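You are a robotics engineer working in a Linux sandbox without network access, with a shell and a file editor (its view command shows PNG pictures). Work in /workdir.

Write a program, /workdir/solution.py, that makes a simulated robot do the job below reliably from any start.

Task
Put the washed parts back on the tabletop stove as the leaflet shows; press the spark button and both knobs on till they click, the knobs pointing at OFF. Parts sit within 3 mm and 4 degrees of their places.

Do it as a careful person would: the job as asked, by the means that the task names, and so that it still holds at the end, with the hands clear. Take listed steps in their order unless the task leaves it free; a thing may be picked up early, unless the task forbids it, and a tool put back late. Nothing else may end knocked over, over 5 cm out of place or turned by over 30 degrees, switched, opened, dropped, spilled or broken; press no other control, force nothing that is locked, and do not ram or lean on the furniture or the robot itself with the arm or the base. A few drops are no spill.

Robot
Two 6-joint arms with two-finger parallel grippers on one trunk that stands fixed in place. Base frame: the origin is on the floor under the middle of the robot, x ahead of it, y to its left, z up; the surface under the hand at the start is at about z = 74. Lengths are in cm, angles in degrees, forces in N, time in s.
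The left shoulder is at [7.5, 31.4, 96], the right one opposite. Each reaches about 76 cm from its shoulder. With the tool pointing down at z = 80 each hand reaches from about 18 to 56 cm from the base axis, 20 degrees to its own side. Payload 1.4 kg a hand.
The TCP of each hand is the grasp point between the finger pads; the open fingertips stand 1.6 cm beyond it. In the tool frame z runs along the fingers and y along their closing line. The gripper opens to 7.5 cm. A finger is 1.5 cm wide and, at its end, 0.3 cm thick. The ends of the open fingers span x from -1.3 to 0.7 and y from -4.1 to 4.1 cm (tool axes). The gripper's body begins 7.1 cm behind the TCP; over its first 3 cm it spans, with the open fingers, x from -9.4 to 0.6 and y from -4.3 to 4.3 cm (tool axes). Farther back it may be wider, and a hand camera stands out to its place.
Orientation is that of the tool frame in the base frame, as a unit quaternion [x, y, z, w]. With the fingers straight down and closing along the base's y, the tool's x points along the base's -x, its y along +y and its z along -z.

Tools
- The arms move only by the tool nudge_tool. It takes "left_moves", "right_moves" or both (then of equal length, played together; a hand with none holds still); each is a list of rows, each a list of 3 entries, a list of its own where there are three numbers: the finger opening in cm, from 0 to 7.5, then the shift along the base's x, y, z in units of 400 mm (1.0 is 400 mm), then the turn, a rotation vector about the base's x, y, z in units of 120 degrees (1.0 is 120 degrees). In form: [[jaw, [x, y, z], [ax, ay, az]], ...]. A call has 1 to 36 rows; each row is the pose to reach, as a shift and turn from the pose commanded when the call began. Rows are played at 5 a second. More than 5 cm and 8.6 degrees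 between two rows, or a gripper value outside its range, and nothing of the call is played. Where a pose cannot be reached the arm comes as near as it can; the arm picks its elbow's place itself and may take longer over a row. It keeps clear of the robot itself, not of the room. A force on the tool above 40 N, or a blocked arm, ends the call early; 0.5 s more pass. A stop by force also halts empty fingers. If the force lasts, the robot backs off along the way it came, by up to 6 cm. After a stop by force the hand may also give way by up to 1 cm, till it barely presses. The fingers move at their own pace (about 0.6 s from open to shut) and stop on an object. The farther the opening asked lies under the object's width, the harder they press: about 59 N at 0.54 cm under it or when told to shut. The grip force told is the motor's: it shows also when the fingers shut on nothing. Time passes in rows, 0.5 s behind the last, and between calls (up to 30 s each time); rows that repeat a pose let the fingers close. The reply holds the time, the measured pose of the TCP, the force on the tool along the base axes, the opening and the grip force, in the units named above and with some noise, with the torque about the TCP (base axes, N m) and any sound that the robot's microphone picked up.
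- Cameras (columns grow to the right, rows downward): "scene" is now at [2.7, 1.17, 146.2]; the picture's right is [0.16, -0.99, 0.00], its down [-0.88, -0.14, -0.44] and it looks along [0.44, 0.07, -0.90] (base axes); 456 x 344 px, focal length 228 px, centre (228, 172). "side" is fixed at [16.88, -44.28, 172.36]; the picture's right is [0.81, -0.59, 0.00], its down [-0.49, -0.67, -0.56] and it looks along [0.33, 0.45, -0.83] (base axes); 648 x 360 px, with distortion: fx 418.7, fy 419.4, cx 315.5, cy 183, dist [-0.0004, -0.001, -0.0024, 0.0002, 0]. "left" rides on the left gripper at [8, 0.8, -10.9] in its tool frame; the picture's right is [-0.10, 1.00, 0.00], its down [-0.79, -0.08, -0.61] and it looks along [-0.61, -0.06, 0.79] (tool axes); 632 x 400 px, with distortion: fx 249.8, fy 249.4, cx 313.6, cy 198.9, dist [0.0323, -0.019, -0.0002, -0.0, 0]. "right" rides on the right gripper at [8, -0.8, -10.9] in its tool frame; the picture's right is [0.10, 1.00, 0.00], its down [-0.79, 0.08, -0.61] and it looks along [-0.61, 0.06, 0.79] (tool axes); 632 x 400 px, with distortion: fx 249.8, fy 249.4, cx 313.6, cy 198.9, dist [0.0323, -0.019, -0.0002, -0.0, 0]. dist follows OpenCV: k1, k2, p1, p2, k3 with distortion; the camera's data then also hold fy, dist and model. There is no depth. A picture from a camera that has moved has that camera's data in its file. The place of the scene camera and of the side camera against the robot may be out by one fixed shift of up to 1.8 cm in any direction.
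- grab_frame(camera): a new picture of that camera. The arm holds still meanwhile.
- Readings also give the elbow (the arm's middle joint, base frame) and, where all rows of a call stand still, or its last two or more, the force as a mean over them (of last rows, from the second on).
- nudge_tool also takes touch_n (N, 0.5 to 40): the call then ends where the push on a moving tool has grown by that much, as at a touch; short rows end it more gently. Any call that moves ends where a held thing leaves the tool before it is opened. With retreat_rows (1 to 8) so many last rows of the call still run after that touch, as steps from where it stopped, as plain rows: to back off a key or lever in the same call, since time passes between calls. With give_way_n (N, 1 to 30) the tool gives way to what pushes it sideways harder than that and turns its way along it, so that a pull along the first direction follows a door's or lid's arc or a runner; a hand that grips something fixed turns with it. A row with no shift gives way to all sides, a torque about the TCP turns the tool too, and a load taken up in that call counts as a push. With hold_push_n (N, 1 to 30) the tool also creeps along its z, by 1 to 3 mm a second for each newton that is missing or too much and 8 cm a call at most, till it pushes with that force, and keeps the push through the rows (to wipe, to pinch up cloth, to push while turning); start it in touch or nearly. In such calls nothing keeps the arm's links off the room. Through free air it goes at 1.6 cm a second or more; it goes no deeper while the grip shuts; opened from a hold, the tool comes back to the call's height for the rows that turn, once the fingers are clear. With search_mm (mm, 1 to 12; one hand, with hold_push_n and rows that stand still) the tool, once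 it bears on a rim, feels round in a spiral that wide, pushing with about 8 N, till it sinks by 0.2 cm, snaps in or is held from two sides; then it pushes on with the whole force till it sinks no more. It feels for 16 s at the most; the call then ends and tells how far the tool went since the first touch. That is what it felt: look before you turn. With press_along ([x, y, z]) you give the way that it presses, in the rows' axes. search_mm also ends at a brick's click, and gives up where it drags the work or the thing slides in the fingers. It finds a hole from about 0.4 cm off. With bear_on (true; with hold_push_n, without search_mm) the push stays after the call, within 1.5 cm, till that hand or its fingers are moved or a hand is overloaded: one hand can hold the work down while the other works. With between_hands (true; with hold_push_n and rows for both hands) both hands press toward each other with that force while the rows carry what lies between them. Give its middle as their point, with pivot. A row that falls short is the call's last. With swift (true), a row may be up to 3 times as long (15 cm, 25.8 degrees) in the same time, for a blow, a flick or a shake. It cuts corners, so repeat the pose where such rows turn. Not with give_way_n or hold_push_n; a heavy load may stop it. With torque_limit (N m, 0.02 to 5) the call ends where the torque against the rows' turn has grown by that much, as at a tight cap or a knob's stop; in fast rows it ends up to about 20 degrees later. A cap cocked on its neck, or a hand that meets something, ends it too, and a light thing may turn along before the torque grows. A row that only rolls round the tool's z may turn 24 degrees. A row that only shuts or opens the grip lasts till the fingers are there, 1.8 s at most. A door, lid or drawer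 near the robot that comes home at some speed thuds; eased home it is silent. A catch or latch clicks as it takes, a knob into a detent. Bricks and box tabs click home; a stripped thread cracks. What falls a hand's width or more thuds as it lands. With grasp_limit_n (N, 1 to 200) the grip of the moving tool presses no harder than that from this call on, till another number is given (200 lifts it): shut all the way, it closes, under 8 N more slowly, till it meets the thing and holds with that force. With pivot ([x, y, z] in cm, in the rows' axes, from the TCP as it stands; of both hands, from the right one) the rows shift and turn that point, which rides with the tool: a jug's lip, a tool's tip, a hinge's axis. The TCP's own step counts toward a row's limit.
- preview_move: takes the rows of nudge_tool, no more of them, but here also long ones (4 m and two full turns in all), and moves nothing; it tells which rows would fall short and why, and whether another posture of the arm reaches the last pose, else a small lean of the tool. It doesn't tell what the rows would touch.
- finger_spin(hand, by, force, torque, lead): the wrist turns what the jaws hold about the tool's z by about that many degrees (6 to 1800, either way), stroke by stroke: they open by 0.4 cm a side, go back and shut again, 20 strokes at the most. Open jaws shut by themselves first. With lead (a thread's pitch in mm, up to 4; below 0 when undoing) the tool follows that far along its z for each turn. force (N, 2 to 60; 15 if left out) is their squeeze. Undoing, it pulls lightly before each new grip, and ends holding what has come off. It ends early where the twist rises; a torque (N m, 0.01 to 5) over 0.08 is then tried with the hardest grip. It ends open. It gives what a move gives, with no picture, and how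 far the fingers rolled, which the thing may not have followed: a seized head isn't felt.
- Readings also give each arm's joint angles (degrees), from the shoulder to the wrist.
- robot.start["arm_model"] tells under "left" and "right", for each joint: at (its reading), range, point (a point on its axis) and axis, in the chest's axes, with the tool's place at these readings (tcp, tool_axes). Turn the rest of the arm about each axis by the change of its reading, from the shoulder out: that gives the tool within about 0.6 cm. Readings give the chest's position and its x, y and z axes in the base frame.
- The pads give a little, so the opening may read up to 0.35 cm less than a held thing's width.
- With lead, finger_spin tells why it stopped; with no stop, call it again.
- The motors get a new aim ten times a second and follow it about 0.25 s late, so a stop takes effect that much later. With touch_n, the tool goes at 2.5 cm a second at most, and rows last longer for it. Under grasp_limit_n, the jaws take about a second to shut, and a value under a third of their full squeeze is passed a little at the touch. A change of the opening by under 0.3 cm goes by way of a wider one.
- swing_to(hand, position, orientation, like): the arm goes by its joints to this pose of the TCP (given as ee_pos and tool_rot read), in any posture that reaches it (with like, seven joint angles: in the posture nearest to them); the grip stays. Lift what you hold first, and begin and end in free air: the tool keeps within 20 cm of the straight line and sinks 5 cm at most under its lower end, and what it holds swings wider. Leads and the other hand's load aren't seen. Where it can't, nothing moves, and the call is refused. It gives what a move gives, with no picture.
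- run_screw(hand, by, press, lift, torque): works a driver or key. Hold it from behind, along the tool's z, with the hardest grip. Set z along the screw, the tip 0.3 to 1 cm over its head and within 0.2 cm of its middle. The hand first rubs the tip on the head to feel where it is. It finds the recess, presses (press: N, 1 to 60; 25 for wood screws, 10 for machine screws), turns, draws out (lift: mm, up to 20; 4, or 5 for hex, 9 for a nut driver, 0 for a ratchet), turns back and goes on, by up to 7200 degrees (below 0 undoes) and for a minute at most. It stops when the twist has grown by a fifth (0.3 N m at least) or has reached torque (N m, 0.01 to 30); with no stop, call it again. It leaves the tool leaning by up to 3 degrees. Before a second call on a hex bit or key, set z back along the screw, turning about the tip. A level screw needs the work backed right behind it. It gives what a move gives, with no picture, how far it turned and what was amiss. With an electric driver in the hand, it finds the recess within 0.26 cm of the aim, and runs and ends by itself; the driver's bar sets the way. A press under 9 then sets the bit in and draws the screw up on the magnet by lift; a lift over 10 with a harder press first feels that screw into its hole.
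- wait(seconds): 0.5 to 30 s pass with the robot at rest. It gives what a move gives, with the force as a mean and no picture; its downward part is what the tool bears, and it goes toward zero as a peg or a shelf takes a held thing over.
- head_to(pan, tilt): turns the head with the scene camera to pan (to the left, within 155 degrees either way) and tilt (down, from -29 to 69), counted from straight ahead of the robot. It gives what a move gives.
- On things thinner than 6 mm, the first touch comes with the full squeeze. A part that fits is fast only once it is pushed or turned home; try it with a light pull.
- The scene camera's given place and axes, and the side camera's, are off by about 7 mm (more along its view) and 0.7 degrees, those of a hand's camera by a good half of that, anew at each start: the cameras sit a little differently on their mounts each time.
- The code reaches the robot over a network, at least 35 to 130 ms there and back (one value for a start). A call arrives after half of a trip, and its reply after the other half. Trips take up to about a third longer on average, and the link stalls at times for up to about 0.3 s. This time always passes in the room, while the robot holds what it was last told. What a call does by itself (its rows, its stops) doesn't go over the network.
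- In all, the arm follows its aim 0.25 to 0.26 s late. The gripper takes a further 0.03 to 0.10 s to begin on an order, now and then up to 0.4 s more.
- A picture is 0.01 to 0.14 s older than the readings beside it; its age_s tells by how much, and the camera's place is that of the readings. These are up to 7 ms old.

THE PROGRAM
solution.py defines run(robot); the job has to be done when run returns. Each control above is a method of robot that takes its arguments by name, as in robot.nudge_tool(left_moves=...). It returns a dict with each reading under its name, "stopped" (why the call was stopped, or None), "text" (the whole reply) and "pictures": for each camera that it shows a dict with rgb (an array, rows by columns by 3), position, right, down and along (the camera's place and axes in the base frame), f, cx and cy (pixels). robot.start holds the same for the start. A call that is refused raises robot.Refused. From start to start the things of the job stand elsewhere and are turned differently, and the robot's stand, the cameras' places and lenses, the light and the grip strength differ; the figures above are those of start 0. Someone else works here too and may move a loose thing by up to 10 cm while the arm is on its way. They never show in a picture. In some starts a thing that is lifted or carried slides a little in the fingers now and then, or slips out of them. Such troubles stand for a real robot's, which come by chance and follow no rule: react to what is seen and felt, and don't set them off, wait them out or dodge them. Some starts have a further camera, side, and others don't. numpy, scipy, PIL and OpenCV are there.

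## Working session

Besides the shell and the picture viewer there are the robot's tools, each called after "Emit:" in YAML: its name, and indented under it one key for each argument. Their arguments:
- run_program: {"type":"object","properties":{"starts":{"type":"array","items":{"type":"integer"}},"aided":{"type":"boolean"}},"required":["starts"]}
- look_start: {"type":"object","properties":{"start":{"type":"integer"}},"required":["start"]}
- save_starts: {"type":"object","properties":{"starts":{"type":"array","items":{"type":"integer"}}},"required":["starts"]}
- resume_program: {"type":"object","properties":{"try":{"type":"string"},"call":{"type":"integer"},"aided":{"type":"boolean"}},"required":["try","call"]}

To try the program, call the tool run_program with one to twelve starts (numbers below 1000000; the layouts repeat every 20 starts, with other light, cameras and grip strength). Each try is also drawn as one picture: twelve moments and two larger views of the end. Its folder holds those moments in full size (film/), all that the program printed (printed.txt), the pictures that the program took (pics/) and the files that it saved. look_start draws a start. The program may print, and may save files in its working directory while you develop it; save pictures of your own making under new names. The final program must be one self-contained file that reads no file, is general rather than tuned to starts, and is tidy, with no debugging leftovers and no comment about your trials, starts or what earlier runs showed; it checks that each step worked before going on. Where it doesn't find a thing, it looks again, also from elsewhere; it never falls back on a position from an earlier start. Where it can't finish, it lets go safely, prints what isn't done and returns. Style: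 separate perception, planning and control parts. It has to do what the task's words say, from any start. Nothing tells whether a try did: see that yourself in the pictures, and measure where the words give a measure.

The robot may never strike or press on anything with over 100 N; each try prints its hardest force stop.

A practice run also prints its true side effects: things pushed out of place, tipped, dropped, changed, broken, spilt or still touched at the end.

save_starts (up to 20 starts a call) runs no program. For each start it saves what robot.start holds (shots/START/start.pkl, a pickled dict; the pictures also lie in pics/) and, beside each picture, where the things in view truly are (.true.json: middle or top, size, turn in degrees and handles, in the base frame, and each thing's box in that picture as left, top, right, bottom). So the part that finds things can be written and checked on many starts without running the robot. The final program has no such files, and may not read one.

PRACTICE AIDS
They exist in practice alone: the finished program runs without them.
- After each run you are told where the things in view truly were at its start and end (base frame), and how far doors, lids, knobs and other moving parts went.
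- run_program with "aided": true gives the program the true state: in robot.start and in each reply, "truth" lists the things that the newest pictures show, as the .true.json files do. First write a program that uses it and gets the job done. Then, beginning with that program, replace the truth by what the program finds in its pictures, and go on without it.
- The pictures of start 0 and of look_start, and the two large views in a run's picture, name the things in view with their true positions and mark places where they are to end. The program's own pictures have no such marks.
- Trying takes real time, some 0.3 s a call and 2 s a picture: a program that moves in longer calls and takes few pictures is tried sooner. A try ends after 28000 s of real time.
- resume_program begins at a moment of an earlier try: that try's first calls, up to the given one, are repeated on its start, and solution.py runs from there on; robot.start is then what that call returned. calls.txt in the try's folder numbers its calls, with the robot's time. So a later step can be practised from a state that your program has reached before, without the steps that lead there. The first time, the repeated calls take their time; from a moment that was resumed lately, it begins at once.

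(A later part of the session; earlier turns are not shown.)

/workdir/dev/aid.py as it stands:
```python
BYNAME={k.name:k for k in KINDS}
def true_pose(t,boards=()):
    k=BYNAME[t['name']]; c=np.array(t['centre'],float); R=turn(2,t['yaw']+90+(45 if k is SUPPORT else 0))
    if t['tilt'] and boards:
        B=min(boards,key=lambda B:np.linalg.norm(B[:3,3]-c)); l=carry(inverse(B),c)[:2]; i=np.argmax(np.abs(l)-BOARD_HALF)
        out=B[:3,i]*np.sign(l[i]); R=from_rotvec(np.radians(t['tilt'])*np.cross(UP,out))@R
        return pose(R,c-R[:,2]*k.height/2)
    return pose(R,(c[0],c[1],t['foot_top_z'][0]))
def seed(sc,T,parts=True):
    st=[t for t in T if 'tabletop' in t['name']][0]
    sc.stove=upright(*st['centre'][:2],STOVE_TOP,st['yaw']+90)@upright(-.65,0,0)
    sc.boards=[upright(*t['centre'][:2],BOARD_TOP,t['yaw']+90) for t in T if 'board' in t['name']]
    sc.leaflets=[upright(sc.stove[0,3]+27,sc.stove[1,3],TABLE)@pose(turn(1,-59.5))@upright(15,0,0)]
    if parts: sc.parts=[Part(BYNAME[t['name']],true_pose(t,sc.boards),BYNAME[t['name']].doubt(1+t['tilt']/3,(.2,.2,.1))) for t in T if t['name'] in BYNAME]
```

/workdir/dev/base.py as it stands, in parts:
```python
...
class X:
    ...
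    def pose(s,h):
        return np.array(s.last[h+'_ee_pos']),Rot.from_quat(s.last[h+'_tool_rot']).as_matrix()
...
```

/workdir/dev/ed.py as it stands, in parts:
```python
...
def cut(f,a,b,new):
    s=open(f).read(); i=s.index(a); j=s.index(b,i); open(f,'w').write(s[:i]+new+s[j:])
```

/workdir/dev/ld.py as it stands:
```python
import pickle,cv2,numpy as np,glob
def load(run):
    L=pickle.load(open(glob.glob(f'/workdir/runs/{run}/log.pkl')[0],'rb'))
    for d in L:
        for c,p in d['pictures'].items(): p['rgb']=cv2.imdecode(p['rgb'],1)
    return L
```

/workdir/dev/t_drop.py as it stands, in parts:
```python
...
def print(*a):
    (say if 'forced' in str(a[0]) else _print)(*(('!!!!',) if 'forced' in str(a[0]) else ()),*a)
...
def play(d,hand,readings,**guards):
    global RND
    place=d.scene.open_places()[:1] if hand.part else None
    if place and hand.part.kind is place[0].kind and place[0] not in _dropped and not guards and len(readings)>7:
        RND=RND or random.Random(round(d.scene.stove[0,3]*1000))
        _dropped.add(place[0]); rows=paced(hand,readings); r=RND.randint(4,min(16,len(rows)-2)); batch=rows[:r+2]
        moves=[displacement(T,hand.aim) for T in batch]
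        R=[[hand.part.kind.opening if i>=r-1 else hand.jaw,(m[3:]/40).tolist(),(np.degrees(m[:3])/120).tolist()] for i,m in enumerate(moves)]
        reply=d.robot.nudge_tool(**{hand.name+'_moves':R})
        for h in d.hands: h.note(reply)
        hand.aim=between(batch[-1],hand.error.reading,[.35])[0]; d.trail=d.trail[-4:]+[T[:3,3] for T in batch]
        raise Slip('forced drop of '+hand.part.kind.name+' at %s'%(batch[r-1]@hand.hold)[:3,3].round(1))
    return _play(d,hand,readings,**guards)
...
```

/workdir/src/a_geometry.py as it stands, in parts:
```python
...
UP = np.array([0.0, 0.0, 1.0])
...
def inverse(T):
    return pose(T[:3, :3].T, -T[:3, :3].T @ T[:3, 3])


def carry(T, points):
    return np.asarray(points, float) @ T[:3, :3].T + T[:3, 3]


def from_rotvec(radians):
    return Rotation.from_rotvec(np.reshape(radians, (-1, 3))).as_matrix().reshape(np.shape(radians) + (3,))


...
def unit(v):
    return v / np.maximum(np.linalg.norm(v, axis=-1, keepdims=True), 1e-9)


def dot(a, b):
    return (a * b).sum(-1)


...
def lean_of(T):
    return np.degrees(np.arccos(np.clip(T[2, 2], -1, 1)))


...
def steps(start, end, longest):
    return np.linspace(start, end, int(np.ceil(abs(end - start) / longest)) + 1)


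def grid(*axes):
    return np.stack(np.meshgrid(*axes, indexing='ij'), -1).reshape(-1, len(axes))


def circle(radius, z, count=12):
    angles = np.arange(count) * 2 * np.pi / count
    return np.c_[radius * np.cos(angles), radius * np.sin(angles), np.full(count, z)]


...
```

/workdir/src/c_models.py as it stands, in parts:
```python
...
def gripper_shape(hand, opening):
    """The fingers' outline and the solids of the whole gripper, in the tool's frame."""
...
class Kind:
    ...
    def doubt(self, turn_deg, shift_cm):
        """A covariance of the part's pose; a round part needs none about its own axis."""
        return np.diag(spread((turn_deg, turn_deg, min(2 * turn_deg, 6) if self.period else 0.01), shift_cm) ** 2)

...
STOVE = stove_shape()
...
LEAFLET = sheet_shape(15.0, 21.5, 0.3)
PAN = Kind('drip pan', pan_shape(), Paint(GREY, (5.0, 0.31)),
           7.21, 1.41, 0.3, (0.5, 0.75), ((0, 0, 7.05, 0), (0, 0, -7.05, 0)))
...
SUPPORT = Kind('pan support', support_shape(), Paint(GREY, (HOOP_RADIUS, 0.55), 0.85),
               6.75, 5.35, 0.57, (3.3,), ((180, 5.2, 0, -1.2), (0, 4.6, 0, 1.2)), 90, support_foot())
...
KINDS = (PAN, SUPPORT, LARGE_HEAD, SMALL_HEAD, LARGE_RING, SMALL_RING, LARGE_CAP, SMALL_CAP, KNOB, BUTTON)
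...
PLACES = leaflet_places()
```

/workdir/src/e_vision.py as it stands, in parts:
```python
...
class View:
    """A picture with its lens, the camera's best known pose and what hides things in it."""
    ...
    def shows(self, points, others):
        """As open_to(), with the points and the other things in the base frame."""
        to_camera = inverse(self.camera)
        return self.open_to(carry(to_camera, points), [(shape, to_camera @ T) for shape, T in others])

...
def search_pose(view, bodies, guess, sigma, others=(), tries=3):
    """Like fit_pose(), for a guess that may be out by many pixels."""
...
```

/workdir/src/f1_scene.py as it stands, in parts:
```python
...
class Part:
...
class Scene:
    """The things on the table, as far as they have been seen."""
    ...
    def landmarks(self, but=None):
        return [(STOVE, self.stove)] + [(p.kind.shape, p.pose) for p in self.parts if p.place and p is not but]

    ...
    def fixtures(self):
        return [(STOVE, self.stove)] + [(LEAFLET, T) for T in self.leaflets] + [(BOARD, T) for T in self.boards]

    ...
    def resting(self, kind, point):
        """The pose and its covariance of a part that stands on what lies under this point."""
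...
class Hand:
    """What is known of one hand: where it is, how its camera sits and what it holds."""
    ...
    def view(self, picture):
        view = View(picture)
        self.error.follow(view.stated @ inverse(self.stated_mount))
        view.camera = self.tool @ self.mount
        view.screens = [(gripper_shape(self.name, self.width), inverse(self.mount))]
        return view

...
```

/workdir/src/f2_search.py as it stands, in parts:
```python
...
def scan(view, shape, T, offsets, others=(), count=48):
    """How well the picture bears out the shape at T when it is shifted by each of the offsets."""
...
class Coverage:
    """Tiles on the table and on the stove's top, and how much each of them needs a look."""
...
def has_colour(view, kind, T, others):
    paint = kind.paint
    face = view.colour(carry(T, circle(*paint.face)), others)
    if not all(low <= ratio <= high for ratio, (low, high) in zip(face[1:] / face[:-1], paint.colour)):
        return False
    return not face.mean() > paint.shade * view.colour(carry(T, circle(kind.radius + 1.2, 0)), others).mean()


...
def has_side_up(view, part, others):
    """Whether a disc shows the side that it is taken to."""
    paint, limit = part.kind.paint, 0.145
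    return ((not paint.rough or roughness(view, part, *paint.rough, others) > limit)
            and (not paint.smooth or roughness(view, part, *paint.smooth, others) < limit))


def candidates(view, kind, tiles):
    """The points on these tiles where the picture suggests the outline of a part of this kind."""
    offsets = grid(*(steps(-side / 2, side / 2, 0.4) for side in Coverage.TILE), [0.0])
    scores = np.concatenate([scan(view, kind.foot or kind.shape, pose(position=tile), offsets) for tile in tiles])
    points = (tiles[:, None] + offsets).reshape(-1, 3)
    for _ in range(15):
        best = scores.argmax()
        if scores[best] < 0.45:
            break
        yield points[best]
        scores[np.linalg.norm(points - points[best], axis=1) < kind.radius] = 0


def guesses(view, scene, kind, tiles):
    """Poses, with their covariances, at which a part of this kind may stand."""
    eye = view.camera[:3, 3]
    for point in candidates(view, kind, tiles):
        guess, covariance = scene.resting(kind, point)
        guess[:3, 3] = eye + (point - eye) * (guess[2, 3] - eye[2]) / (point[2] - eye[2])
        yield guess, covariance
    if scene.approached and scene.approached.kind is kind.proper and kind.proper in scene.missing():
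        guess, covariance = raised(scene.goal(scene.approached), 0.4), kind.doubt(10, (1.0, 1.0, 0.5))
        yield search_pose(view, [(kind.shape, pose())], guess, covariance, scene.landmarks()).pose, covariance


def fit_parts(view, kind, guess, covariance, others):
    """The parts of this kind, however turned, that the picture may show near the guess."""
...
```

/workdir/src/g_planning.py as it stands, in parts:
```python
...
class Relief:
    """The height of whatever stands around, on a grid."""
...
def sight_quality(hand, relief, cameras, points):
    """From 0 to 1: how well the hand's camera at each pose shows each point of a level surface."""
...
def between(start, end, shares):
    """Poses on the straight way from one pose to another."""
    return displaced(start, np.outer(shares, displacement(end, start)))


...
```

```bash
cd /workdir && cat > dev/w2.py <<'E'
import pickle,sys
L=pickle.load(open(f'runs/{sys.argv[1]}/log.pkl','rb'))
for k in range(int(sys.argv[2]),int(sys.argv[3])):
    d=L[k]
    if d['tag']=='grab_frame': print(k,'pic'); continue
    h='left' if 'left_moves' in d['kw'] else 'right'
    print(k,h,len(d['kw'].get(h+'_moves',[])),d[h+'_ee_pos'],d[h+'_joint angles'],d[h+'_wrist_force'],str(d['stopped'])[:200])
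E
python dev/w2.py 031_start16 200 222; cat src/d_arm.py
```

```text
200 right 3 [72.66, -17.18, 75.62] [9.6, 80.0, 0.0, 37.7, 12.8, 82.4, -8.2] [-0.9, -0.5, 0.8] None
201 right 2 [72.33, -17.25, 77.42] [9.6, 77.7, 0.0, 37.6, 16.4, 82.4, -8.2] [-2.4, -0.8, -1.8] None
202 pic
203 right 11 [66.97, -13.78, 82.49] [13.6, 57.2, 0.0, 66.9, 6.9, 83.1, -7.7] [-2.9, 0.4, 0.6] stopped in row 7 (right hand): the held thing left the tool; the commanded pose is now the measured one
204 right 3 [67.05, -13.88, 82.53] [13.5, 57.3, 0.0, 66.7, 7.0, 83.0, -7.7] [0.4, 0.1, -0.4] None
205 right 6 [72.99, -17.55, 84.11] [9.3, 75.7, 0.0, 26.7, 28.4, 83.0, -8.0] [1.5, 0.5, 0.9] None
206 right 20 [73.35, -18.16, 83.4] [9.0, 80.7, 0.0, 18.0, 32.5, 83.9, -7.3] [-1.9, 0.8, 0.4] None
207 right 20 [74.47, -18.39, 83.26] [8.4, 83.4, 0.0, 14.7, 30.5, 81.1, -14.0] [-1.2, 0.0, 0.5] None
208 right 20 [75.05, -18.57, 83.11] [8.0, 84.3, 0.0, 14.1, 28.8, 79.1, -19.2] [0.4, 0.0, -0.1] None
209 right 17 [75.13, -18.55, 83.02] [7.9, 84.5, 0.0, 14.0, 28.5, 78.8, -19.4] [0.8, 0.2, 0.1] None
210 right 20 [54.97, -15.1, 85.62] [19.0, 62.8, 0.0, 36.5, 72.4, 107.1, 47.5] [-3.5, -1.5, -0.4] None
211 right 5 [55.62, -15.04, 85.28] [18.8, 66.0, 0.0, 31.0, 74.5, 107.2, 47.1] [-2.2, -1.0, -0.3] None
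212 right 12 [46.72, -16.0, 91.7] [19.6, 37.0, 0.0, 68.6, 72.2, 106.1, 76.9] [1.0, -0.2, 0.4] None
213 right 2 [47.44, -15.91, 89.51] [19.6, 39.1, 0.0, 70.1, 68.5, 106.5, 76.7] [-2.2, -2.1, -0.3] None
214 right 8 [54.34, -23.5, 85.4] [-2.0, 56.7, 0.0, 53.0, 72.1, 76.3, 85.6] [-3.3, 0.7, 1.1] None
215 right 2 [54.91, -23.44, 87.46] [-1.9, 58.2, 0.0, 45.5, 78.0, 76.3, 85.7] [-2.9, 0.2, 0.9] None
216 right 5 [46.14, -23.72, 86.16] [-1.1, 47.1, 0.0, 69.4, 72.3, 77.9, 56.4] [0.5, -0.4, -0.3] None
217 right 2 [46.53, -23.58, 88.08] [-0.9, 46.9, 0.0, 65.2, 76.5, 78.0, 56.4] [2.5, -0.2, 0.5] None
218 right 20 [45.81, -16.68, 93.69] [24.2, 40.7, 0.0, 59.4, 81.0, 91.1, -60.7] [2.7, 1.1, 0.6] None
219 right 1 [46.11, -16.1, 94.19] [24.9, 40.7, 0.0, 58.3, 81.9, 90.8, -67.0] [0.1, -0.7, -1.2] None
220 pic
221 right 14 [72.81, -17.1, 80.92] [9.5, 73.4, 0.0, 39.9, 15.8, 81.8, -8.0] [-5.3, -0.3, 0.6] None
# ======================================================================================
# Model of an arm: its kinematics, and how far the hand truly is from its readings
# ======================================================================================

HANDS = ('left', 'right')
SHOULDER = {'left': np.array([6.0, 30.0, 96.0]), 'right': np.array([6.0, -30.0, 96.0])}
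UPPER_ARM, FOREARM, FOREARM_BEND = 26.4, np.hypot(6.0, 24.5), np.arctan2(6.0, 24.5)
WRIST = np.array([-4.4, 0.0, -16.63])    # in the tool's frame
JOINT_RANGE = np.array([[-148, 148], [-88, 118], [2, 163], [-88, 88], [2, 178], [-118, 118]])
BASE_FRONT, BASE_TOP, CHEST_FRONT = 16.0, 86.5, 11.3    # the arm keeps its hand out of these
HAND_CORNERS = np.array(box((-8.4, 0.7), (-6.4, 6.4), (-7.2,)) + box((0.7,), (-6.4, 6.4), (-5.3,))
                        + box((0.6,), (-4.0, 4.0), (1.6,)) + box((8.9,), (-2.4, 2.4), (-10.2,))
                        + box((10.2,), (-2.4, 2.4), (-12.0,)))


class Posture:
    """The joints that put the tool at a pose, or at each pose of an array."""

    def __init__(self, hand, T):
        x, z = T[..., :3, 0], T[..., :3, 2]
        wrist = T[..., :3, :3] @ WRIST + T[..., :3, 3]
        away = wrist - SHOULDER[hand]
        out = unit(away * [1, 1, 0])
        across = np.cross(UP, out)
        link = unit(z - dot(z, across)[..., None] * across)
        bend_axis = np.cross(across, link) * -1
        shoulder, knuckle = SHOULDER[hand] + 2.0 * out, wrist - 7.4 * link
        far, high = dot(knuckle - shoulder, out), (knuckle - shoulder)[..., 2]
        span = np.hypot(far, high)
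        fold = np.arccos(np.clip((span ** 2 - UPPER_ARM ** 2 - FOREARM ** 2) / (2 * UPPER_ARM * FOREARM), -1, 1))
        lift = np.arctan2(far, high) - np.arctan2(FOREARM * np.sin(fold), UPPER_ARM + FOREARM * np.cos(fold))
        pitch = np.arctan2(dot(link, out), link[..., 2]) % (2 * np.pi)
        elbow = shoulder + UPPER_ARM * (np.sin(lift)[..., None] * out + np.cos(lift)[..., None] * UP)
        self.T, self.out = T, out
        self.joints = np.degrees(np.stack([
            np.arctan2(out[..., 1], out[..., 0]), lift, fold + FOREARM_BEND,
            pitch - lift - fold - FOREARM_BEND, np.arccos(-dot(z, across)),
            np.arctan2(dot(x, np.cross(bend_axis, z)), -dot(x, bend_axis))], -1))
        self.slack = UPPER_ARM + FOREARM - span
        self.hinges = [(SHOULDER[hand], UP), (shoulder, across), (elbow, across), (knuckle, across),
                       (wrist, bend_axis), (wrist, z)]

    @cached_property
    def leeway(self):
        """Degrees to the nearest end of a joint's range; 1 cm to the robot's body counts as 3."""
        x, _, z = np.moveaxis(self.T[..., :3, :3] @ HAND_CORNERS.T + self.T[..., :3, 3:], -2, 0)
        to_body = np.minimum(np.maximum(x - BASE_FRONT, z - BASE_TOP), x - CHEST_FRONT).min(-1)
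        to_ends = np.minimum(self.joints - JOINT_RANGE[:, 0], JOINT_RANGE[:, 1] - self.joints).min(-1)
        return np.minimum(to_ends, 3 * to_body)

    def possible(self, leeway, slack):
        return (self.leeway > leeway) & (self.slack > slack)


class ArmError:
    """A Kalman filter on what parts the true pose of a hand from its reading.

    Its state holds, six numbers each: the joints' zero errors, the place of the arm, the place
    of the tool on the wrist, the joints' play, their sag, and a rest that fades as the hand moves.
    """

    REST = spread(0.12, 0.06)

    def __init__(self, hand):
        self.hand = hand
        self.state = np.r_[np.zeros(6), 0, -0.01, 0, 0, 0, 0, 0, 0.003, 0, 0.04, 0, -0.2,
                           -0.085, -0.025, 0, 0, -0.05, -0.01, 0, 0, 0, 0.06, 0.05, 0.07, np.zeros(6)]
        self.covariance = np.diag(np.r_[
            1.0, 1.0, 1.0, 3.0, 3.0, 3.0, spread((0.3, 0.2, 1.2), (1.4, 1.4, 0.4)), spread(0.15, 0.07),
            [0.03] * 6, 0, 0.005, 0.005, 0.04, 0.04, 0.04, self.REST] ** 2)
        self.play = np.zeros(6)
        self.reading = None

    def follow(self, reading):
        """Take note of the hand's newest reading."""
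        if self.reading is not None:
            before, now = (Posture(self.hand, T).joints for T in (self.reading, reading))
            self.play = np.clip(self.play + (now - before) / 0.15, -1, 1)
            step = displacement(reading, self.reading)
            self.unsettle(np.linalg.norm(step[3:]) / 25 + np.linalg.norm(step[:3]))
        self.reading = reading

    def unsettle(self, amount):
        keep = np.r_[np.ones(30), np.full(6, np.exp(-amount))]
        self.state = self.state * keep
        self.covariance = self.covariance * np.outer(keep, keep)
        self.covariance[30:, 30:] += np.diag((1 - keep[30:] ** 2) * self.REST ** 2)

    def allow_for_flex(self):
        """The arm bears on something and may be bent by it."""
        self.covariance[30:, 30:] += np.diag(spread(0.8, 0.35) ** 2)

    def design(self, T):
        """How each number of the state displaces a hand that reads T."""
        tcp, hinges = T[..., :3, 3], Posture(self.hand, T).hinges
        weight_at = 0.6 * hinges[-1][0] + 0.4 * tcp
        joints, moments = np.zeros(T.shape[:-2] + (6, 6)), np.zeros(T.shape[:-2] + (1, 6))
        for i, (point, axis) in enumerate(hinges):
            joints[..., :3, i], joints[..., 3:, i] = np.radians(axis), np.radians(np.cross(axis, tcp - point))
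            moments[..., 0, i] = dot(np.cross(UP, weight_at - point), axis)
        rest, tool = np.eye(6) + 0 * joints, 0 * joints
        base = rest.copy()
        base[..., 3:, :3] = np.cross((tcp - [40, 5, 80])[..., None, :], np.eye(3))
        tool[..., :3, :3] = tool[..., 3:, 3:] = T[..., :3, :3]
        return np.concatenate([joints, base, tool, joints * self.play, joints * moments, rest], -1)

    def true_pose(self):
        return displaced(self.reading, self.design(self.reading) @ self.state)

    def uncertainty(self):
        design = self.design(self.reading)
        return design @ self.covariance @ design.T

    def reading_for(self, T):
        reading = T
        for _ in range(3):
            reading = displaced(T, -self.design(reading) @ self.state)
        return reading

    def learn(self, found, information):
        """Take in a fit of the true pose that had true_pose() and uncertainty() as its prior."""
        design, before = self.design(self.reading), self.uncertainty()
        gain = self.covariance @ design.T @ np.linalg.inv(before)
        after = np.linalg.inv(np.linalg.inv(before) + information)
        self.state = self.state + gain @ (displacement(found, self.reading) - design @ self.state)
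        self.covariance = self.covariance - gain @ (before - after) @ gain.T
```

```bash
cd /workdir && cp -r src dev/old/src_031 && python - <<'E'
exec(open('dev/ed.py').read())
import re
s=open('dev/t_drop.py').read()
s=s.replace("hand.aim=between(batch[-1],hand.error.reading,[.35])[0];","hand.aim=between(batch[-1],hand.error.reading,[1.0 if reply['stopped'] else .35])[0];")
open('dev/t_drop.py','w').write(s)
E
cat dev/ed.py; cat dev/ba.py | head -20; cat > dev/w3.py <<'E'
"""list the spells in which a pan or support lies oddly"""
exec(open('/workdir/dev/u3.py').read())
out=[]
for run in sys.argv[1:]:
    L=pickle.load(open(f'runs/{run}/log.pkl','rb')); seen={}
    for k,d in enumerate(L):
        n=d.get('note')
        if not n or n['hold'] is not None or not d.get('truth'): continue
        for t in d['truth']:
            if t['name'] in ('drip pan','pan support') and (t['tilt']>4 or min(abs(t['foot_top_z'][0]-z) for z in (74,74.6,80.6,80.9))>.35):
                seen.setdefault((t['name'],tuple(np.round(t['centre']).tolist()),t['tilt'],t['foot_top_z'][0]),[]).append(k)
    for a,b in seen.items(): print(run,a,len(b),b[0],b[-1])
E
OMP_NUM_THREADS=1 python dev/w3.py 031_start{4,6,8,11,13,14,15,16}
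```

```text
def sub(f,a,b):
    s=open(f).read(); assert s.count(a)==1,(f,a,s.count(a)); open(f,'w').write(s.replace(a,b))
def cut(f,a,b,new):
    s=open(f).read(); i=s.index(a); j=s.index(b,i); open(f,'w').write(s[:i]+new+s[j:])
"""development only: bundle adjustment of model dimensions from edges"""
import sys,os; sys.path.insert(0,'/workdir/dev')
from ld import *; from mont import mont
import glob
for f in sorted(glob.glob('/workdir/src/*.py')):
    exec(compile(open(f).read(),f,'exec'))
np.set_printoptions(precision=3,suppress=True,linewidth=170)
def draw(view,items,scale=2,others=(),flip=True,crop=None,gamma=.7,color=(255,0,255)):
    im=cv2.resize((255*(view.rgb[...,::-1]/255)**gamma).astype('u1'),None,fx=scale,fy=scale,interpolation=cv2.INTER_CUBIC)
    C=inverse(view.camera); pl=[(s,C@T) for s,T in items]; oth=[(s,C@T) for s,T in others]
    for i,(s,T) in enumerate(pl):
        e=view.edges_of(s,T,pl[:i]+pl[i+1:]+oth)
        for u in view.pixels(carry(T,e.points)):
            cv2.circle(im,tuple(np.round(((u+.5)*scale-.5)*8).astype(int)),6 if scale>1.5 else 3,color,-1,cv2.LINE_AA,3)
        for m in s.marks:
            u=view.pixels(carry(T,[*m[:2],0])); cv2.circle(im,tuple(np.round(((u+.5)*scale-.5)*8).astype(int)),12,(0,255,0),-1,cv2.LINE_AA,3)
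    if crop is not None:
        u=view.project(crop[0]); x,y=(u*scale).astype(int); h=int(crop[1]*scale)
        im=cv2.copyMakeBorder(im,h+2000,h+2000,h+2000,h+2000,0)[y+2000:y+2000+2*h,x+2000:x+2000+2*h]
    return im[::-1,::-1].copy() if flip else im
031_start4 ('drip pan', (50.0, 30.0, 77.0), 1, 75.8) 4 44 50
031_start4 ('drip pan', (54.0, -31.0, 77.0), 16, 74.3) 216 84 606
031_start4 ('pan support', (45.0, -35.0, 77.0), 180, 74.6) 116 907 1185
031_start6 ('drip pan', (53.0, -16.0, 77.0), 11, 74.1) 180 96 519
031_start8 ('pan support', (40.0, 33.0, 80.0), 29, 73.2) 127 406 734
031_start11 ('drip pan', (59.0, -34.0, 75.0), 5, 73.8) 26 11 89
031_start11 ('pan support', (39.0, -16.0, 80.0), 31, 73.1) 117 464 742
031_start13 ('pan support', (28.0, -47.0, 77.0), 5, 74.0) 137 10 337
031_start13 ('drip pan', (43.0, 29.0, 77.0), 5, 75.5) 125 41 337
031_start14 ('drip pan', (54.0, -19.0, 76.0), 8, 74.1) 95 77 309
031_start15 ('drip pan', (51.0, 36.0, 77.0), 12, 74.0) 98 50 297
031_start16 ('pan support', (50.0, -15.0, 81.0), 40, 73.5) 107 480 739
```

```bash
cd /workdir && cat > dev/w4.py <<'E'
"""propped search on logged pictures"""
exec(open('/workdir/dev/u3.py').read())
import time
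def logged(run,k0,k1,step=1):
    L=pickle.load(open(f'runs/{run}/log.pkl','rb')); sc=Scene(); seed(sc,L[0]['truth'],False); TS=sc.stove; c=0
    for k,d in enumerate(L):
        n=d.get('note')
        if not n or n['hold'] is not None or not k0<=k<=k1: continue
        c+=1
        if (c-1)%step: continue
        p=dict(d['pictures'][n['hand']]); p['rgb']=cv2.imdecode(p['rgb'],1); v=View(p); v.camera=n['camera']; v.screens=[(gripper_shape(n['hand'],n['width']),inverse(n['mount']))]
        sc=Scene(); sc.stove,sc.boards,sc.leaflets=n['stove'],n['boards'],n['leaflets']
        sc.parts=[Part(BYNAME[a],P,None,merit=1.4,place=PLACES[0] if pl else None) for a,P,pl in n['things'] if a in BYNAME]
        h=Hand(n['hand'],L[0],p); h.mount=n['mount']; tiles=Coverage(sc.stove).tiles
        q=sight_quality(h,Relief(sc.fixtures()),v.camera[None],tiles)[0]
        yield k,d,v,sc,tiles,q,TS@inverse(sc.stove)
def propped(view,kind,tiles,step=15,res=.5,n=4):
    offsets = grid(*(steps(-side / 2, side / 2, res) for side in Coverage.TILE), [0.0])
    slopes=np.radians(grid(*[steps(-45,45,step)]*2,[0.0])); a=np.linalg.norm(slopes,axis=1); slopes,a=slopes[a<.8],a[a<.8]
    B=pose(from_rotvec(slopes),tiles[:,None]+np.outer(np.maximum(kind.radius*np.sin(a),1.0)+.3,UP)).reshape(-1,4,4)
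    scores=np.concatenate([scan(view,kind.foot or kind.shape,T,offsets) for T in B]); pts=(B[:,None,:3,3]+offsets).reshape(-1,3)
    for _ in range(n):
        i=scores.argmax(); yield scores[i],pose(B[i//len(offsets),:3,:3],pts[i])
        scores[np.linalg.norm(pts-pts[i],axis=1)<2]=0
CASES=[('031_start4',PAN,84,130),('031_start6',PAN,96,140),('031_start13',PAN,41,90),('031_start14',PAN,77,120),('031_start15',PAN,50,100),('031_start8',SUPPORT,406,450),('031_start11',SUPPORT,464,510),('031_start16',SUPPORT,480,525)]
if __name__=='__main__':
  ims=[];lab=[]
  for run,kind,k0,k1 in [CASES[int(a)] for a in sys.argv[1:]]:
    m=0
    for k,d,v,sc,tiles,q,M in logged(run,k0,k1):
        t=[t for t in d['truth'] if t['name']==kind.name and (t['tilt']>6 or 75<t['foot_top_z'][0]<80)]
        if not t or q.max()<.15: continue
        c=carry(inverse(M),t[0]['centre'])
        if v.shows(c+circle(7,1),[(STOVE,sc.stove)]).mean()<.7: continue
        t0=time.time(); G=list(propped(v,kind,tiles[q>.15])); t1=time.time()-t0
        print(run,k,'dist %.0f'%np.linalg.norm(c-v.camera[:3,3]),'tilt',t[0]['tilt'],'tiles',(q>.15).sum(),'%.1fs'%t1)
        for s,T in G:
            others=sc.landmarks(); cov=kind.doubt(12,(.8,.8,1.0))
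            f=search_pose(v,[(kind.foot or kind.shape,pose())],T,cov,others)
            P=list(fit_parts(v,kind,f.pose,cov.copy(),others))
            print('    %.2f l%.0f'%(s,lean_of(T)),(carry(T,[0,0,kind.height/2])-c).round(1),'fit %.2f l%.0f'%(f.support,lean_of(f.pose)),(carry(f.pose,[0,0,kind.height/2])-c).round(1),has_colour(v,kind,f.pose,others),[('m%.2f l%.0f'%(p.merit,lean_of(p.pose)),(carry(p.pose,[0,0,kind.height/2])-c).round(1)) for p in P])
        m+=1
        if m>=3: break
E
export OMP_NUM_THREADS=1; (python dev/w4.py 0 1 2 3 > /tmp/a.txt &  python dev/w4.py 4 5 6 7 > /tmp/b.txt; wait); cat /tmp/a.txt /tmp/b.txt | sed 's/array//g'
```

```text
031_start4 84 dist 28 tilt 16 tiles 30 1.5s
    0.67 l15 [-0.1 -0.1 -0.1] fit 0.80 l16 [0.3 0.1 0.3] True [('m1.10 l16', ([0.3, 0.1, 0.3]))]
    0.64 l34 [ 10.8 -23.1   2. ] fit 0.41 l32 [ 10.8 -23.1   2. ] False []
    0.59 l45 [-13.6 -19.7   3. ] fit 0.66 l47 [-13.6 -19.8   2.9] True []
    0.58 l45 [-16.1 -19.7   3. ] fit 0.73 l46 [-16.2 -18.1   4.6] True [('m0.96 l46', ([-16.1, -16.8,   6. ]))]
031_start4 97 dist 39 tilt 16 tiles 41 1.9s
    0.87 l34 [14.3 13.5  2. ] fit 0.83 l32 [14.4 13.5  2.2] False []
    0.85 l15 [-0.1 -0.1 -0.1] fit 0.72 l16 [ 0.1 -0.   0. ] True [('m1.13 l16', ([ 0.1, -0. ,  0. ]))]
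    0.79 l34 [12.3 14.4  2. ] fit 0.31 l32 [12.4 14.5  2.4] False []
    0.69 l30 [-0.6 -1.2  1.6] fit 0.71 l16 [ 0.1 -0.1  0. ] True [('m1.13 l16', ([ 0.1, -0. ,  0. ]))]
031_start4 99 dist 23 tilt 16 tiles 31 1.4s
    0.83 l15 [ 0.4 -0.1 -0.1] fit 0.92 l16 [ 0.2 -0.   0. ] True [('m1.49 l16', ([ 0.2, -0. ,  0. ]))]
    0.80 l45 [-25.   14.1   3. ] fit 0.65 l44 [-24.7  14.3   3.1] True []
    0.79 l45 [-25.   19.4   3. ] fit 0.78 l44 [-25.2  19.4   2.8] True [('m0.90 l44', ([-25.2,  19.2,   2.8]))]
    0.79 l45 [-25.   16.5   3. ] fit 0.72 l44 [-24.9  16.5   3. ] True [('m0.70 l44', ([-25. ,  16.4,   2.9]))]
031_start6 96 dist 33 tilt 11 tiles 41 1.8s
    0.81 l34 [ 23.1 -33.6   2.5] fit 0.80 l37 [ 23.2 -33.4   2.4] False []
    0.80 l15 [-0.5 -0.5  0.4] fit 0.78 l11 [-0.1 -0.2  0. ] True [('m1.26 l11', ([-0.1, -0.2,  0. ]))]
    0.65 l45 [-1.3 12.9  9.8] fit 0.65 l45 [-1.3 12.9  9.8] False []
    0.64 l34 [ 19.1 -33.7   2.5] fit 0.16 l35 [ 19.3 -33.7   2.7] False []
031_start6 98 dist 27 tilt 11 tiles 26 1.2s
    0.89 l34 [ -0.3 -19.1   2.5] fit 0.00 l34 [ -0.3 -19.1   2.5] False []
    0.70 l45 [ 2.1 18.7  9.8] fit 0.89 l49 [ 1.8 18.3  7.6] True [('m0.87 l49', ([ 1.9, 17.6,  7.4]))]
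    0.68 l30 [-21.3 -24.1   2.1] fit 0.67 l30 [-21.3 -24.4   2.1] False []
    0.67 l15 [-0.5  0.   0.4] fit 0.80 l11 [-0.1 -0.1 -0. ] True [('m1.15 l11', ([-0.1, -0.1, -0. ]))]
031_start6 114 dist 34 tilt 11 tiles 31 1.4s
    0.60 l15 [-0.5 -0.9  0.4] fit 0.64 l13 [-0.2  0.1 -0.8] True [('m0.78 l14', ([-0.2,  0.2, -0.8]))]
    0.59 l42 [2.2 4.4 3.3] fit 0.44 l44 [2.2 4.6 2.9] True []
    0.58 l45 [-1.6  4.6  3.5] fit 0.45 l43 [-1.6  4.7  3.5] True []
    0.52 l42 [5.4 1.2 3.3] fit 0.30 l43 [6.  1.3 2.9] True []
031_start13 41 dist 31 tilt 5 tiles 42 1.8s
    0.87 l15 [0.1 0.2 0.2] fit 0.88 l6 [0.  0.1 0.1] True [('m1.43 l6', ([0. , 0.1, 0.1]))]
    0.72 l45 [-10.3  -4.9   3.3] fit 0.53 l50 [-11.2  -5.7   1.3] True []
    0.71 l34 [-0.7  1.2  2.3] fit 0.88 l6 [0.  0.1 0.1] True [('m1.42 l6', ([0. , 0.1, 0.1]))]
    0.65 l45 [-12.3  -4.9   3.3] fit 0.61 l52 [-12.3  -5.5   1.7] True []
031_start13 43 dist 39 tilt 5 tiles 44 2.0s
    0.96 l34 [23.   1.4  2.3] fit 0.00 l34 [23.   1.4  2.3] False []
    0.95 l34 [22.  -0.5  2.3] fit 0.00 l34 [22.  -0.5  2.3] False []
    0.85 l34 [24.   3.4  2.3] fit 0.00 l34 [24.   3.4  2.3] False []
    0.74 l0 [-0.4  1.  -0.6] fit 0.69 l6 [-0.   0.2  0.1] True [('m1.00 l6', ([0. , 0.2, 0.1]))]
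031_start13 49 dist 40 tilt 5 tiles 41 1.8s
    0.83 l0 [-0.4  0.  -0.6] fit 0.76 l6 [-0.2  0.2  0.2] True [('m0.98 l6', ([-0.2,  0.2,  0.2]))]
    0.76 l45 [-21.9  12.1   3.3] fit 0.68 l46 [-21.7  12.2   3.6] True [('m0.72 l46', ([-21.5,  12.3,   3.8]))]
    0.75 l45 [ 9.1 -0.9  3.3] fit 0.00 l45 [ 9.1 -0.9  3.3] False []
    0.73 l45 [-21.9  14.5   3.3] fit 0.67 l46 [-21.6  14.6   3.7] True [('m0.87 l46', ([-21.4,  14.4,   3.9]))]
031_start14 77 dist 34 tilt 8 tiles 40 2.0s
    0.83 l34 [15.6 26.5  2.9] fit 0.00 l34 [15.6 26.5  2.9] False []
    0.78 l34 [13.6 27.5  2.9] fit 0.36 l36 [13.7 27.6  3.1] False []
    0.71 l0 [-0.1  0.1  0. ] fit 0.73 l8 [ 0.1 -0.  -0.1] True [('m1.09 l8', ([ 0.1, -0. , -0.1]))]
    0.61 l45 [-2.7  6.5  3.9] fit 0.47 l51 [-4.4  5.8  3.1] True []
031_start14 79 dist 33 tilt 8 tiles 38 1.8s
    0.81 l45 [-1.9 16.7 10.2] fit 0.94 l45 [-2.7 16.4 11.1] True [('m1.33 l45', ([-2.7, 16.2, 11.1]))]
    0.77 l45 [-1.9 19.6 10.2] fit 0.92 l45 [-2.8 17.6 11.1] True [('m1.40 l45', ([-2.8, 16.7, 11.2]))]
    0.75 l45 [-1.8 13.8 10.2] fit 0.94 l45 [-2.3 13.6 10.7] True [('m1.35 l45', ([-2.3, 13.5, 10.8]))]
    0.73 l45 [-2.  22.  10.2] fit 0.88 l45 [-3.  19.2 11.3] True [('m1.41 l45', ([-2.8, 17.5, 11.2]))]
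031_start14 87 dist 36 tilt 8 tiles 20 1.0s
    0.64 l30 [-22.   -6.5   2.5] fit 0.37 l34 [-21.7  -6.4   2.3] False []
    0.64 l30 [-22.1  -3.6   2.5] fit 0.33 l29 [-22.2  -3.7   2.7] False []
    0.62 l45 [ 2.4 -3.3  3.9] fit 0.45 l40 [ 3.3 -2.3  4.1] False []
    0.58 l45 [ 2.4 -0.4  3.9] fit 0.62 l44 [ 2.4 -0.8  3.9] False []
031_start15 50 dist 31 tilt 12 tiles 38 1.8s
    0.83 l45 [  1.3 -15.    9.8] fit 0.86 l45 [  0.5 -14.8  10.7] True [('m1.23 l45', ([  0.1, -15.3,  11.1]))]
    0.81 l0 [ 0.1  0.  -0.4] fit 0.78 l12 [0.  0.1 0.1] True [('m1.28 l12', ([0. , 0.1, 0.1]))]
    0.79 l45 [  1.3 -18.4   9.8] fit 0.90 l45 [ -0.9 -17.3  12.1] True [('m1.21 l45', ([ -1.4, -17.7,  12.6]))]
    0.78 l45 [  1.4 -21.8   9.8] fit 0.89 l45 [ -1.3 -18.1  12.6] True [('m1.39 l45', ([ -1.4, -17.9,  12.7]))]
031_start15 52 dist 33 tilt 12 tiles 41 1.9s
    0.89 l34 [ 19.6 -25.9   2.5] fit 0.00 l34 [ 19.6 -25.9   2.5] False []
    0.83 l34 [ 17.6 -26.9   2.5] fit 0.43 l34 [ 17.5 -27.    2.4] False []
    0.80 l15 [0.1 0.3 0.4] fit 0.86 l12 [0.  0.1 0.2] True [('m1.29 l12', ([0. , 0.1, 0.2]))]
    0.71 l34 [ 15.6 -27.9   2.5] fit 0.36 l35 [ 16.  -27.8   2.9] False []
031_start15 61 dist 61 tilt 12 tiles 40 1.8s
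    0.73 l30 [  2.  -42.8   8.4] fit 0.67 l33 [  1.7 -42.4   8.3] True [('m0.73 l33', ([  1.5, -42.2,   8.4]))]
    0.72 l30 [  1.9 -38.9   8.4] fit 0.83 l35 [  2.  -38.5   7.9] True [('m0.81 l35', ([  2.3, -38.3,   7.7]))]
    0.72 l34 [ 12.5 -47.9   2.5] fit 0.52 l31 [ 12.6 -46.9   3.2] False []
    0.70 l30 [  2.  -45.2   8.4] fit 0.47 l33 [  2.9 -45.9   7.8] True []
031_start8 406 dist 27 tilt 29 tiles 42 1.6s
    0.68 l45 [ 22.2 -31.9   1.1] fit 0.72 l40 [ 21.9 -32.    1.2] False []
    0.66 l45 [ 22.2 -34.3   1.1] fit 0.75 l40 [ 21.7 -34.4   0.8] False []
    0.66 l30 [-0.  -0.1  0.1] fit 0.84 l29 [-0.1 -0.   0. ] True [('m1.50 l29', ([-0.1, -0. ,  0. ]))]
    0.55 l34 [31.1 20.   0.4] fit 0.21 l31 [31.1 20.2  0.8] False []
031_start8 410 dist 34 tilt 29 tiles 46 1.8s
    0.74 l30 [-0.   0.4  0.1] fit 0.83 l28 [-0.1  0.1  0.2] True [('m0.96 l28', ([-0. ,  0. ,  0.1]))]
    0.73 l45 [-1.5 -3.8  1.1] fit 0.74 l47 [-1.6 -3.6  1.3] False []
    0.63 l45 [-3.5 -3.8  1.1] fit 0.69 l47 [-3.5 -3.6  1.3] False []
    0.60 l45 [33.  -7.9  1.1] fit 0.81 l47 [32.7 -8.1  1.2] True []
031_start8 434 dist 63 tilt 29 tiles 23 1.0s
    0.54 l34 [ 15.2 -45.    0.4] fit 0.04 l30 [ 15.1 -45.1   0.3] False []
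    0.52 l0 [ -9.  -57.5  -1.9] fit 0.90 l1 [ -8.4 -57.5  -2.9] True [('m1.24 l0', ([ -8.3, -57.5,  -2.9]))]
    0.51 l21 [ -7.8 -59.7  -0.7] fit 0.91 l22 [ -9.6 -58.6  -3. ] True [('m0.75 l23', ([ -9.6, -58.6,  -3.2]))]
    0.46 l34 [-11.1 -56.2   0.4] fit 0.90 l1 [ -8.4 -57.5  -2.6] True [('m1.24 l0', ([ -8.3, -57.5,  -2.9]))]
031_start11 464 dist 29 tilt 31 tiles 42 1.7s
    0.74 l30 [ 0.1  0.3 -0.1] fit 0.89 l31 [-0.1 -0.   0.1] True [('m1.44 l31', ([-0.1, -0. ,  0.1]))]
    0.59 l45 [-3.3  1.1  0.9] fit 0.90 l37 [-2.2  1.5 -0.1] True []
    0.54 l45 [14.1 15.2  7.2] fit 0.82 l42 [14.5 15.2  7.3] False []
    0.54 l15 [-0.1  3.  -1.5] fit 0.89 l37 [-2.2  1.6 -0.2] True []
031_start11 466 dist 21 tilt 31 tiles 27 1.1s
    0.64 l30 [-0.4  0.3 -0.1] fit 0.90 l32 [-0.1 -0.   0. ] True [('m1.65 l32', ([-0.1, -0. ,  0. ]))]
    0.46 l34 [0.7 4.9 0.2] fit 0.77 l49 [ 0.7  4.7 -0.7] True []
    0.45 l45 [23.6 22.4  0.9] fit 0.93 l48 [23.4 21.6  1.5] False []
    0.43 l30 [ -6.2 -29.9  -0.1] fit 0.69 l34 [ -6.2 -30.3   0.1] False []
031_start11 503 dist 33 tilt 31 tiles 44 1.9s
    0.72 l30 [ 0.1 -0.2 -0.1] fit 0.94 l31 [-0.1 -0.   0. ] True [('m1.25 l31', ([-0.1, -0. ,  0.1]))]
    0.56 l45 [-1.4 -1.2  0.9] fit 0.94 l31 [-0.1 -0.1  0.1] True [('m1.25 l31', ([-0.1, -0. ,  0.1]))]
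    0.50 l0 [ 4.2 14.7  4.2] fit 0.78 l4 [ 3.4 13.8  4.5] True []
    0.45 l0 [ 0.6  1.6 -2.1] fit 0.93 l31 [-0.1 -0.   0. ] True [('m1.25 l31', ([-0.1, -0. ,  0.1]))]
031_start16 480 dist 28 tilt 40 tiles 42 1.9s
    0.86 l45 [ 22.9 -33.8   0.3] fit 0.90 l46 [ 23.  -33.8   0.1] False []
    0.81 l45 [ -3.1 -33.6   0.3] fit 0.71 l45 [ -2.8 -33.6  -0.1] False []
    0.80 l45 [ -7.1 -33.6   0.3] fit 0.69 l46 [ -7.1 -33.7   0. ] False []
    0.75 l45 [ -5.1 -33.6   0.3] fit 0.70 l45 [ -5.  -33.7  -0.1] False []
031_start16 482 dist 20 tilt 40 tiles 32 1.4s
    0.79 l45 [  5.  -22.5   0.3] fit 0.00 l45 [  5.  -22.5   0.3] False []
    0.70 l45 [ 10.5 -22.5   0.3] fit 0.00 l45 [ 10.5 -22.5   0.3] False []
    0.70 l45 [  3.  -22.5   0.3] fit 0.00 l45 [  3.  -22.5   0.3] False []
    0.65 l45 [  0.5 -23.4   0.3] fit 0.00 l45 [  0.5 -23.4   0.3] False []
031_start16 484 dist 32 tilt 40 tiles 31 1.3s
    0.91 l45 [ -3.  -22.9   0.3] fit 0.00 l45 [ -3.  -22.9   0.3] False []
    0.88 l45 [ -1.  -23.4   0.3] fit 0.00 l45 [ -1.  -23.4   0.3] False []
    0.87 l45 [ -5.  -23.4   0.3] fit 0.00 l45 [ -5.  -23.4   0.3] False []
    0.73 l45 [ -7.  -23.4   0.3] fit 0.00 l45 [ -7.  -23.4   0.3] False []
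```

```bash
cd /workdir && python - <<'E'
exec(open('dev/ed.py').read())
f='src/f2_search.py'
cut(f,'def candidates(','    if scene.approached and','''def candidates(view, kind, bases, count):
    """Poses, each within a tile of one of the bases, at which the picture suggests a part of this kind."""
    offsets = grid(*(steps(-side / 2, side / 2, 0.4) for side in Coverage.TILE), [0.0])
    scores = np.array([scan(view, kind.foot or kind.shape, T, offsets) for T in bases]).ravel()
    points = (bases[:, None, :3, 3] + offsets).reshape(-1, 3)
    for _ in range(count):
        if not (scores > 0.45).any():
            break
        best = scores.argmax()
        yield pose(bases[best // len(offsets), :3, :3], points[best])
        scores[np.linalg.norm(points - points[best], axis=1) < kind.radius] = 0


def propped_guesses(view, kind, tiles, others):
    """Poses, with their covariances, at which a part of this kind may lie on other things or lean on them."""
    slopes = np.radians([slope for slope in grid(*[steps(-45, 45, 15)] * 2, [0.0]) if np.linalg.norm(slope) < 46])
    heights = np.maximum(kind.radius * np.sin(np.linalg.norm(slopes, axis=1)), 1.0) + 0.3
    bases = pose(from_rotvec(slopes), tiles[:, None] + np.outer(heights, UP)).reshape(-1, 4, 4)
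    facing = dot(bases[:, :3, 2], unit(view.camera[:3, 3] - bases[:, :3, 3])) > 0.55
    for guess in candidates(view, kind, bases[facing], 5):
        covariance = kind.doubt(12, (0.8, 0.8, 0.8))
        yield search_pose(view, [(kind.foot or kind.shape, pose())], guess, covariance, others).pose, covariance


def guesses(view, scene, kind, tiles):
    """Poses, with their covariances, at which a part of this kind may stand."""
    eye = view.camera[:3, 3]
    for point in (T[:3, 3] for T in candidates(view, kind, pose(position=tiles), 15)):
        guess, covariance = scene.resting(kind, point)
        guess[:3, 3] = eye + (point - eye) * (guess[2, 3] - eye[2]) / (point[2] - eye[2])
        yield guess, covariance
''')
E
cat > dev/w5.py <<'E'
"""true and false sightings of the propped search"""
__name__='x'; exec(open('/workdir/dev/w4.py').read())
kinds=[BYNAME[a] for a in sys.argv[1].split(',')] if sys.argv[1]!='small' else KINDS[2:]
for run in sys.argv[3:]:
    for k,d,v,sc,tiles,q,M in logged(run,0,10000,int(sys.argv[2])):
        if q.max()<.15: continue
        others=sc.landmarks()+[(LEAFLET,T) for T in sc.leaflets]
        for kind in kinds:
            if sum(p.kind is kind and bool(p.place) for p in sc.parts)==sum(p.kind is kind for p in PLACES): continue
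            for g,cov in propped_guesses(v,kind,tiles[q>.15],others):
                for p in fit_parts(v,kind,g,cov,others):
                    if not has_side_up(v,p,others): continue
                    c=carry(M@p.pose,[0,0,kind.height/2]); t=min([t for t in d['truth'] if t['name'] in BYNAME] or [None],key=lambda t:t and np.linalg.norm(t['centre']-c)-(t['name']==kind.name))
                    e=np.linalg.norm(t['centre']-c) if t else 99
                    ok=t and t['name']==kind.name and e<1.5 and abs(t['tilt']-lean_of(p.pose))<8
                    print('OK ' if ok else 'near' if t and t['name']==kind.name and e<4 else 'BAD',run,k,kind.name,'m%.2f l%.0f'%(p.merit,lean_of(p.pose)),c.round(1),'is',t and (t['name'],t['tilt']),'%.1f'%e)
E
export OMP_NUM_THREADS=1; time (python dev/w5.py "drip pan,pan support" 8 031_start{4,6,13,14} > /tmp/a.txt &  python dev/w5.py "drip pan,pan support" 8 031_start{15,8,11,16} > /tmp/b.txt; wait); cat /tmp/a.txt /tmp/b.txt | cut -d' ' -f1 | sort | uniq -c;  cat /tmp/a.txt /tmp/b.txt | grep -v ^OK | sort -k6,6r | head -50
```

```text
      3 BAD
    138 OK
      2 near
near 031_start4 381 drip pan m0.88 l3 [46.1 14.4 83. ] is ('drip pan', 0) 3.2
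BAD 031_start4 421 drip pan m0.87 l68 [41.6 23.8 82. ] is ('large burner cap', 0) 8.2
BAD 031_start4 1020 pan support m0.77 l0 [ 45.  -34.9  82.1] is ('pan support', 180) 4.8
near 031_start15 297 drip pan m0.70 l3 [48.3 19.7 83.2] is ('drip pan', 0) 3.0
BAD 031_start4 381 drip pan m0.69 l46 [47.7 23.5 76.5] is ('small flame ring', 0) 6.8
real	4m20.465s
user	6m31.781s
sys	0m3.589s
```

```bash
cd /workdir && export OMP_NUM_THREADS=1; time (python dev/w5.py small 25 031_start{6,13} > /tmp/a.txt &  python dev/w5.py small 25 031_start{15,14,8} > /tmp/b.txt; wait); cat /tmp/a.txt /tmp/b.txt | cut -d' ' -f1 | sort | uniq -c;  cat /tmp/a.txt /tmp/b.txt | grep -v ^OK | awk '{for(i=1;i<=NF;i++) if($i ~ /^m[0-9]/) print $i, $0}' | sort -r | head -30;  cat /tmp/a.txt /tmp/b.txt | grep ^OK | grep -o ' m[0-9]\.[0-9]' | sort | uniq -c
```

```text
     18 BAD
     46 OK
     21 near
m1.50 near 031_start8 614 spark button m1.50 l21 [ 40.8 -29.3  76.2] is ('spark button', 0) 1.0
m1.49 near 031_start8 734 spark button m1.49 l58 [ 41.3 -30.2  76.1] is ('spark button', 0) 0.6
m1.48 near 031_start6 159 spark button m1.48 l27 [ 44.8 -24.4  76.2] is ('spark button', 0) 1.1
m1.48 near 031_start13 257 spark button m1.48 l14 [ 35.1 -30.6  76.3] is ('spark button', 0) 1.1
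m1.47 near 031_start6 159 spark button m1.47 l27 [ 44.9 -24.3  76.1] is ('spark button', 0) 1.0
m1.47 near 031_start13 257 spark button m1.47 l77 [ 35.1 -30.6  76.3] is ('spark button', 0) 1.1
m1.43 near 031_start6 458 small burner cap m1.43 l5 [ 69.6 -11.7  75.7] is ('small burner cap', 0) 1.7
m1.41 near 031_start6 279 spark button m1.41 l51 [ 45.5 -23.2  76.6] is ('spark button', 0) 1.2
m1.38 near 031_start14 89 large burner cap m1.38 l25 [41.8 35.3 77. ] is ('large burner cap', 0) 2.0
m1.38 BAD 031_start6 337 small burner cap m1.38 l4 [43.9 36.8 80.5] is ('large burner cap', 0) 6.4
m1.37 near 031_start6 103 large burner cap m1.37 l14 [40.4 40.  77.3] is ('large burner cap', 0) 2.3
m1.35 BAD 031_start6 337 small burner cap m1.35 l3 [43.9 36.8 80.6] is ('large burner cap', 0) 6.4
m1.30 near 031_start13 198 spark button m1.30 l35 [ 34.9 -31.6  75.8] is ('spark button', 0) 0.4
m1.26 near 031_start6 11 small burner cap m1.26 l5 [ 68.1 -11.7  76.2] is ('small burner cap', 0) 3.0
m1.22 near 031_start14 89 small flame ring m1.22 l23 [51.1 33.4 74.1] is ('small flame ring', 0) 1.4
m1.19 near 031_start8 11 stove knob m1.19 l10 [23.9 34.2 76.5] is ('stove knob', 0) 1.0
m1.19 near 031_start14 273 large burner cap m1.19 l10 [41.8 35.3 76.1] is ('large burner cap', 0) 1.4
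m1.17 near 031_start13 80 stove knob m1.17 l11 [24.6 31.4 76.1] is ('stove knob', 0) 0.3
m1.15 BAD 031_start6 11 small burner cap m1.15 l13 [40.4 38.9 76.2] is ('large burner cap', 0) 1.2
m1.14 near 031_start6 103 small flame ring m1.14 l42 [49.9 39.1 75.8] is ('small flame ring', 0) 0.7
m1.13 BAD 031_start15 11 small burner cap m1.13 l13 [41.  33.9 76.3] is ('large burner cap', 0) 1.2
m1.12 BAD 031_start15 87 stove knob m1.12 l15 [51.3 36.7 76.5] is ('drip pan', 12) 1.0
m1.11 BAD 031_start14 11 small burner cap m1.11 l13 [40.8 33.8 76.3] is ('large burner cap', 0) 1.3
m1.10 near 031_start8 498 spark button m1.10 l42 [ 41.  -29.9  76.2] is ('spark button', 0) 0.6
m1.08 BAD 031_start15 87 stove knob m1.08 l33 [45.7 25.6 82.9] is ('drip pan', 0) 8.9
m1.08 BAD 031_start13 257 small flame ring m1.08 l14 [ 30.4 -22.6  77.4] is ('large flame ring', 0) 3.0
m1.07 BAD 031_start15 87 stove knob m1.07 l33 [45.4 25.8 82.7] is ('drip pan', 0) 9.1
m1.06 BAD 031_start14 11 stove knob m1.06 l35 [40.6 34.6 75.9] is ('large burner cap', 0) 1.2
m1.05 BAD 031_start15 268 small burner cap m1.05 l70 [47.5 -4.9 85.9] is ('small burner cap', 0) 18.0
m1.04 BAD 031_start6 397 small flame ring m1.04 l14 [ 45.3 -11.1  77.1] is ('large flame ring', 0) 2.5
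      1  m0.8
      6  m1.0
      3  m1.1
      7  m1.2
      8  m1.3
     13  m1.4
      8  m1.5
real	3m9.227s
user	5m47.147s
sys	0m6.716s
```

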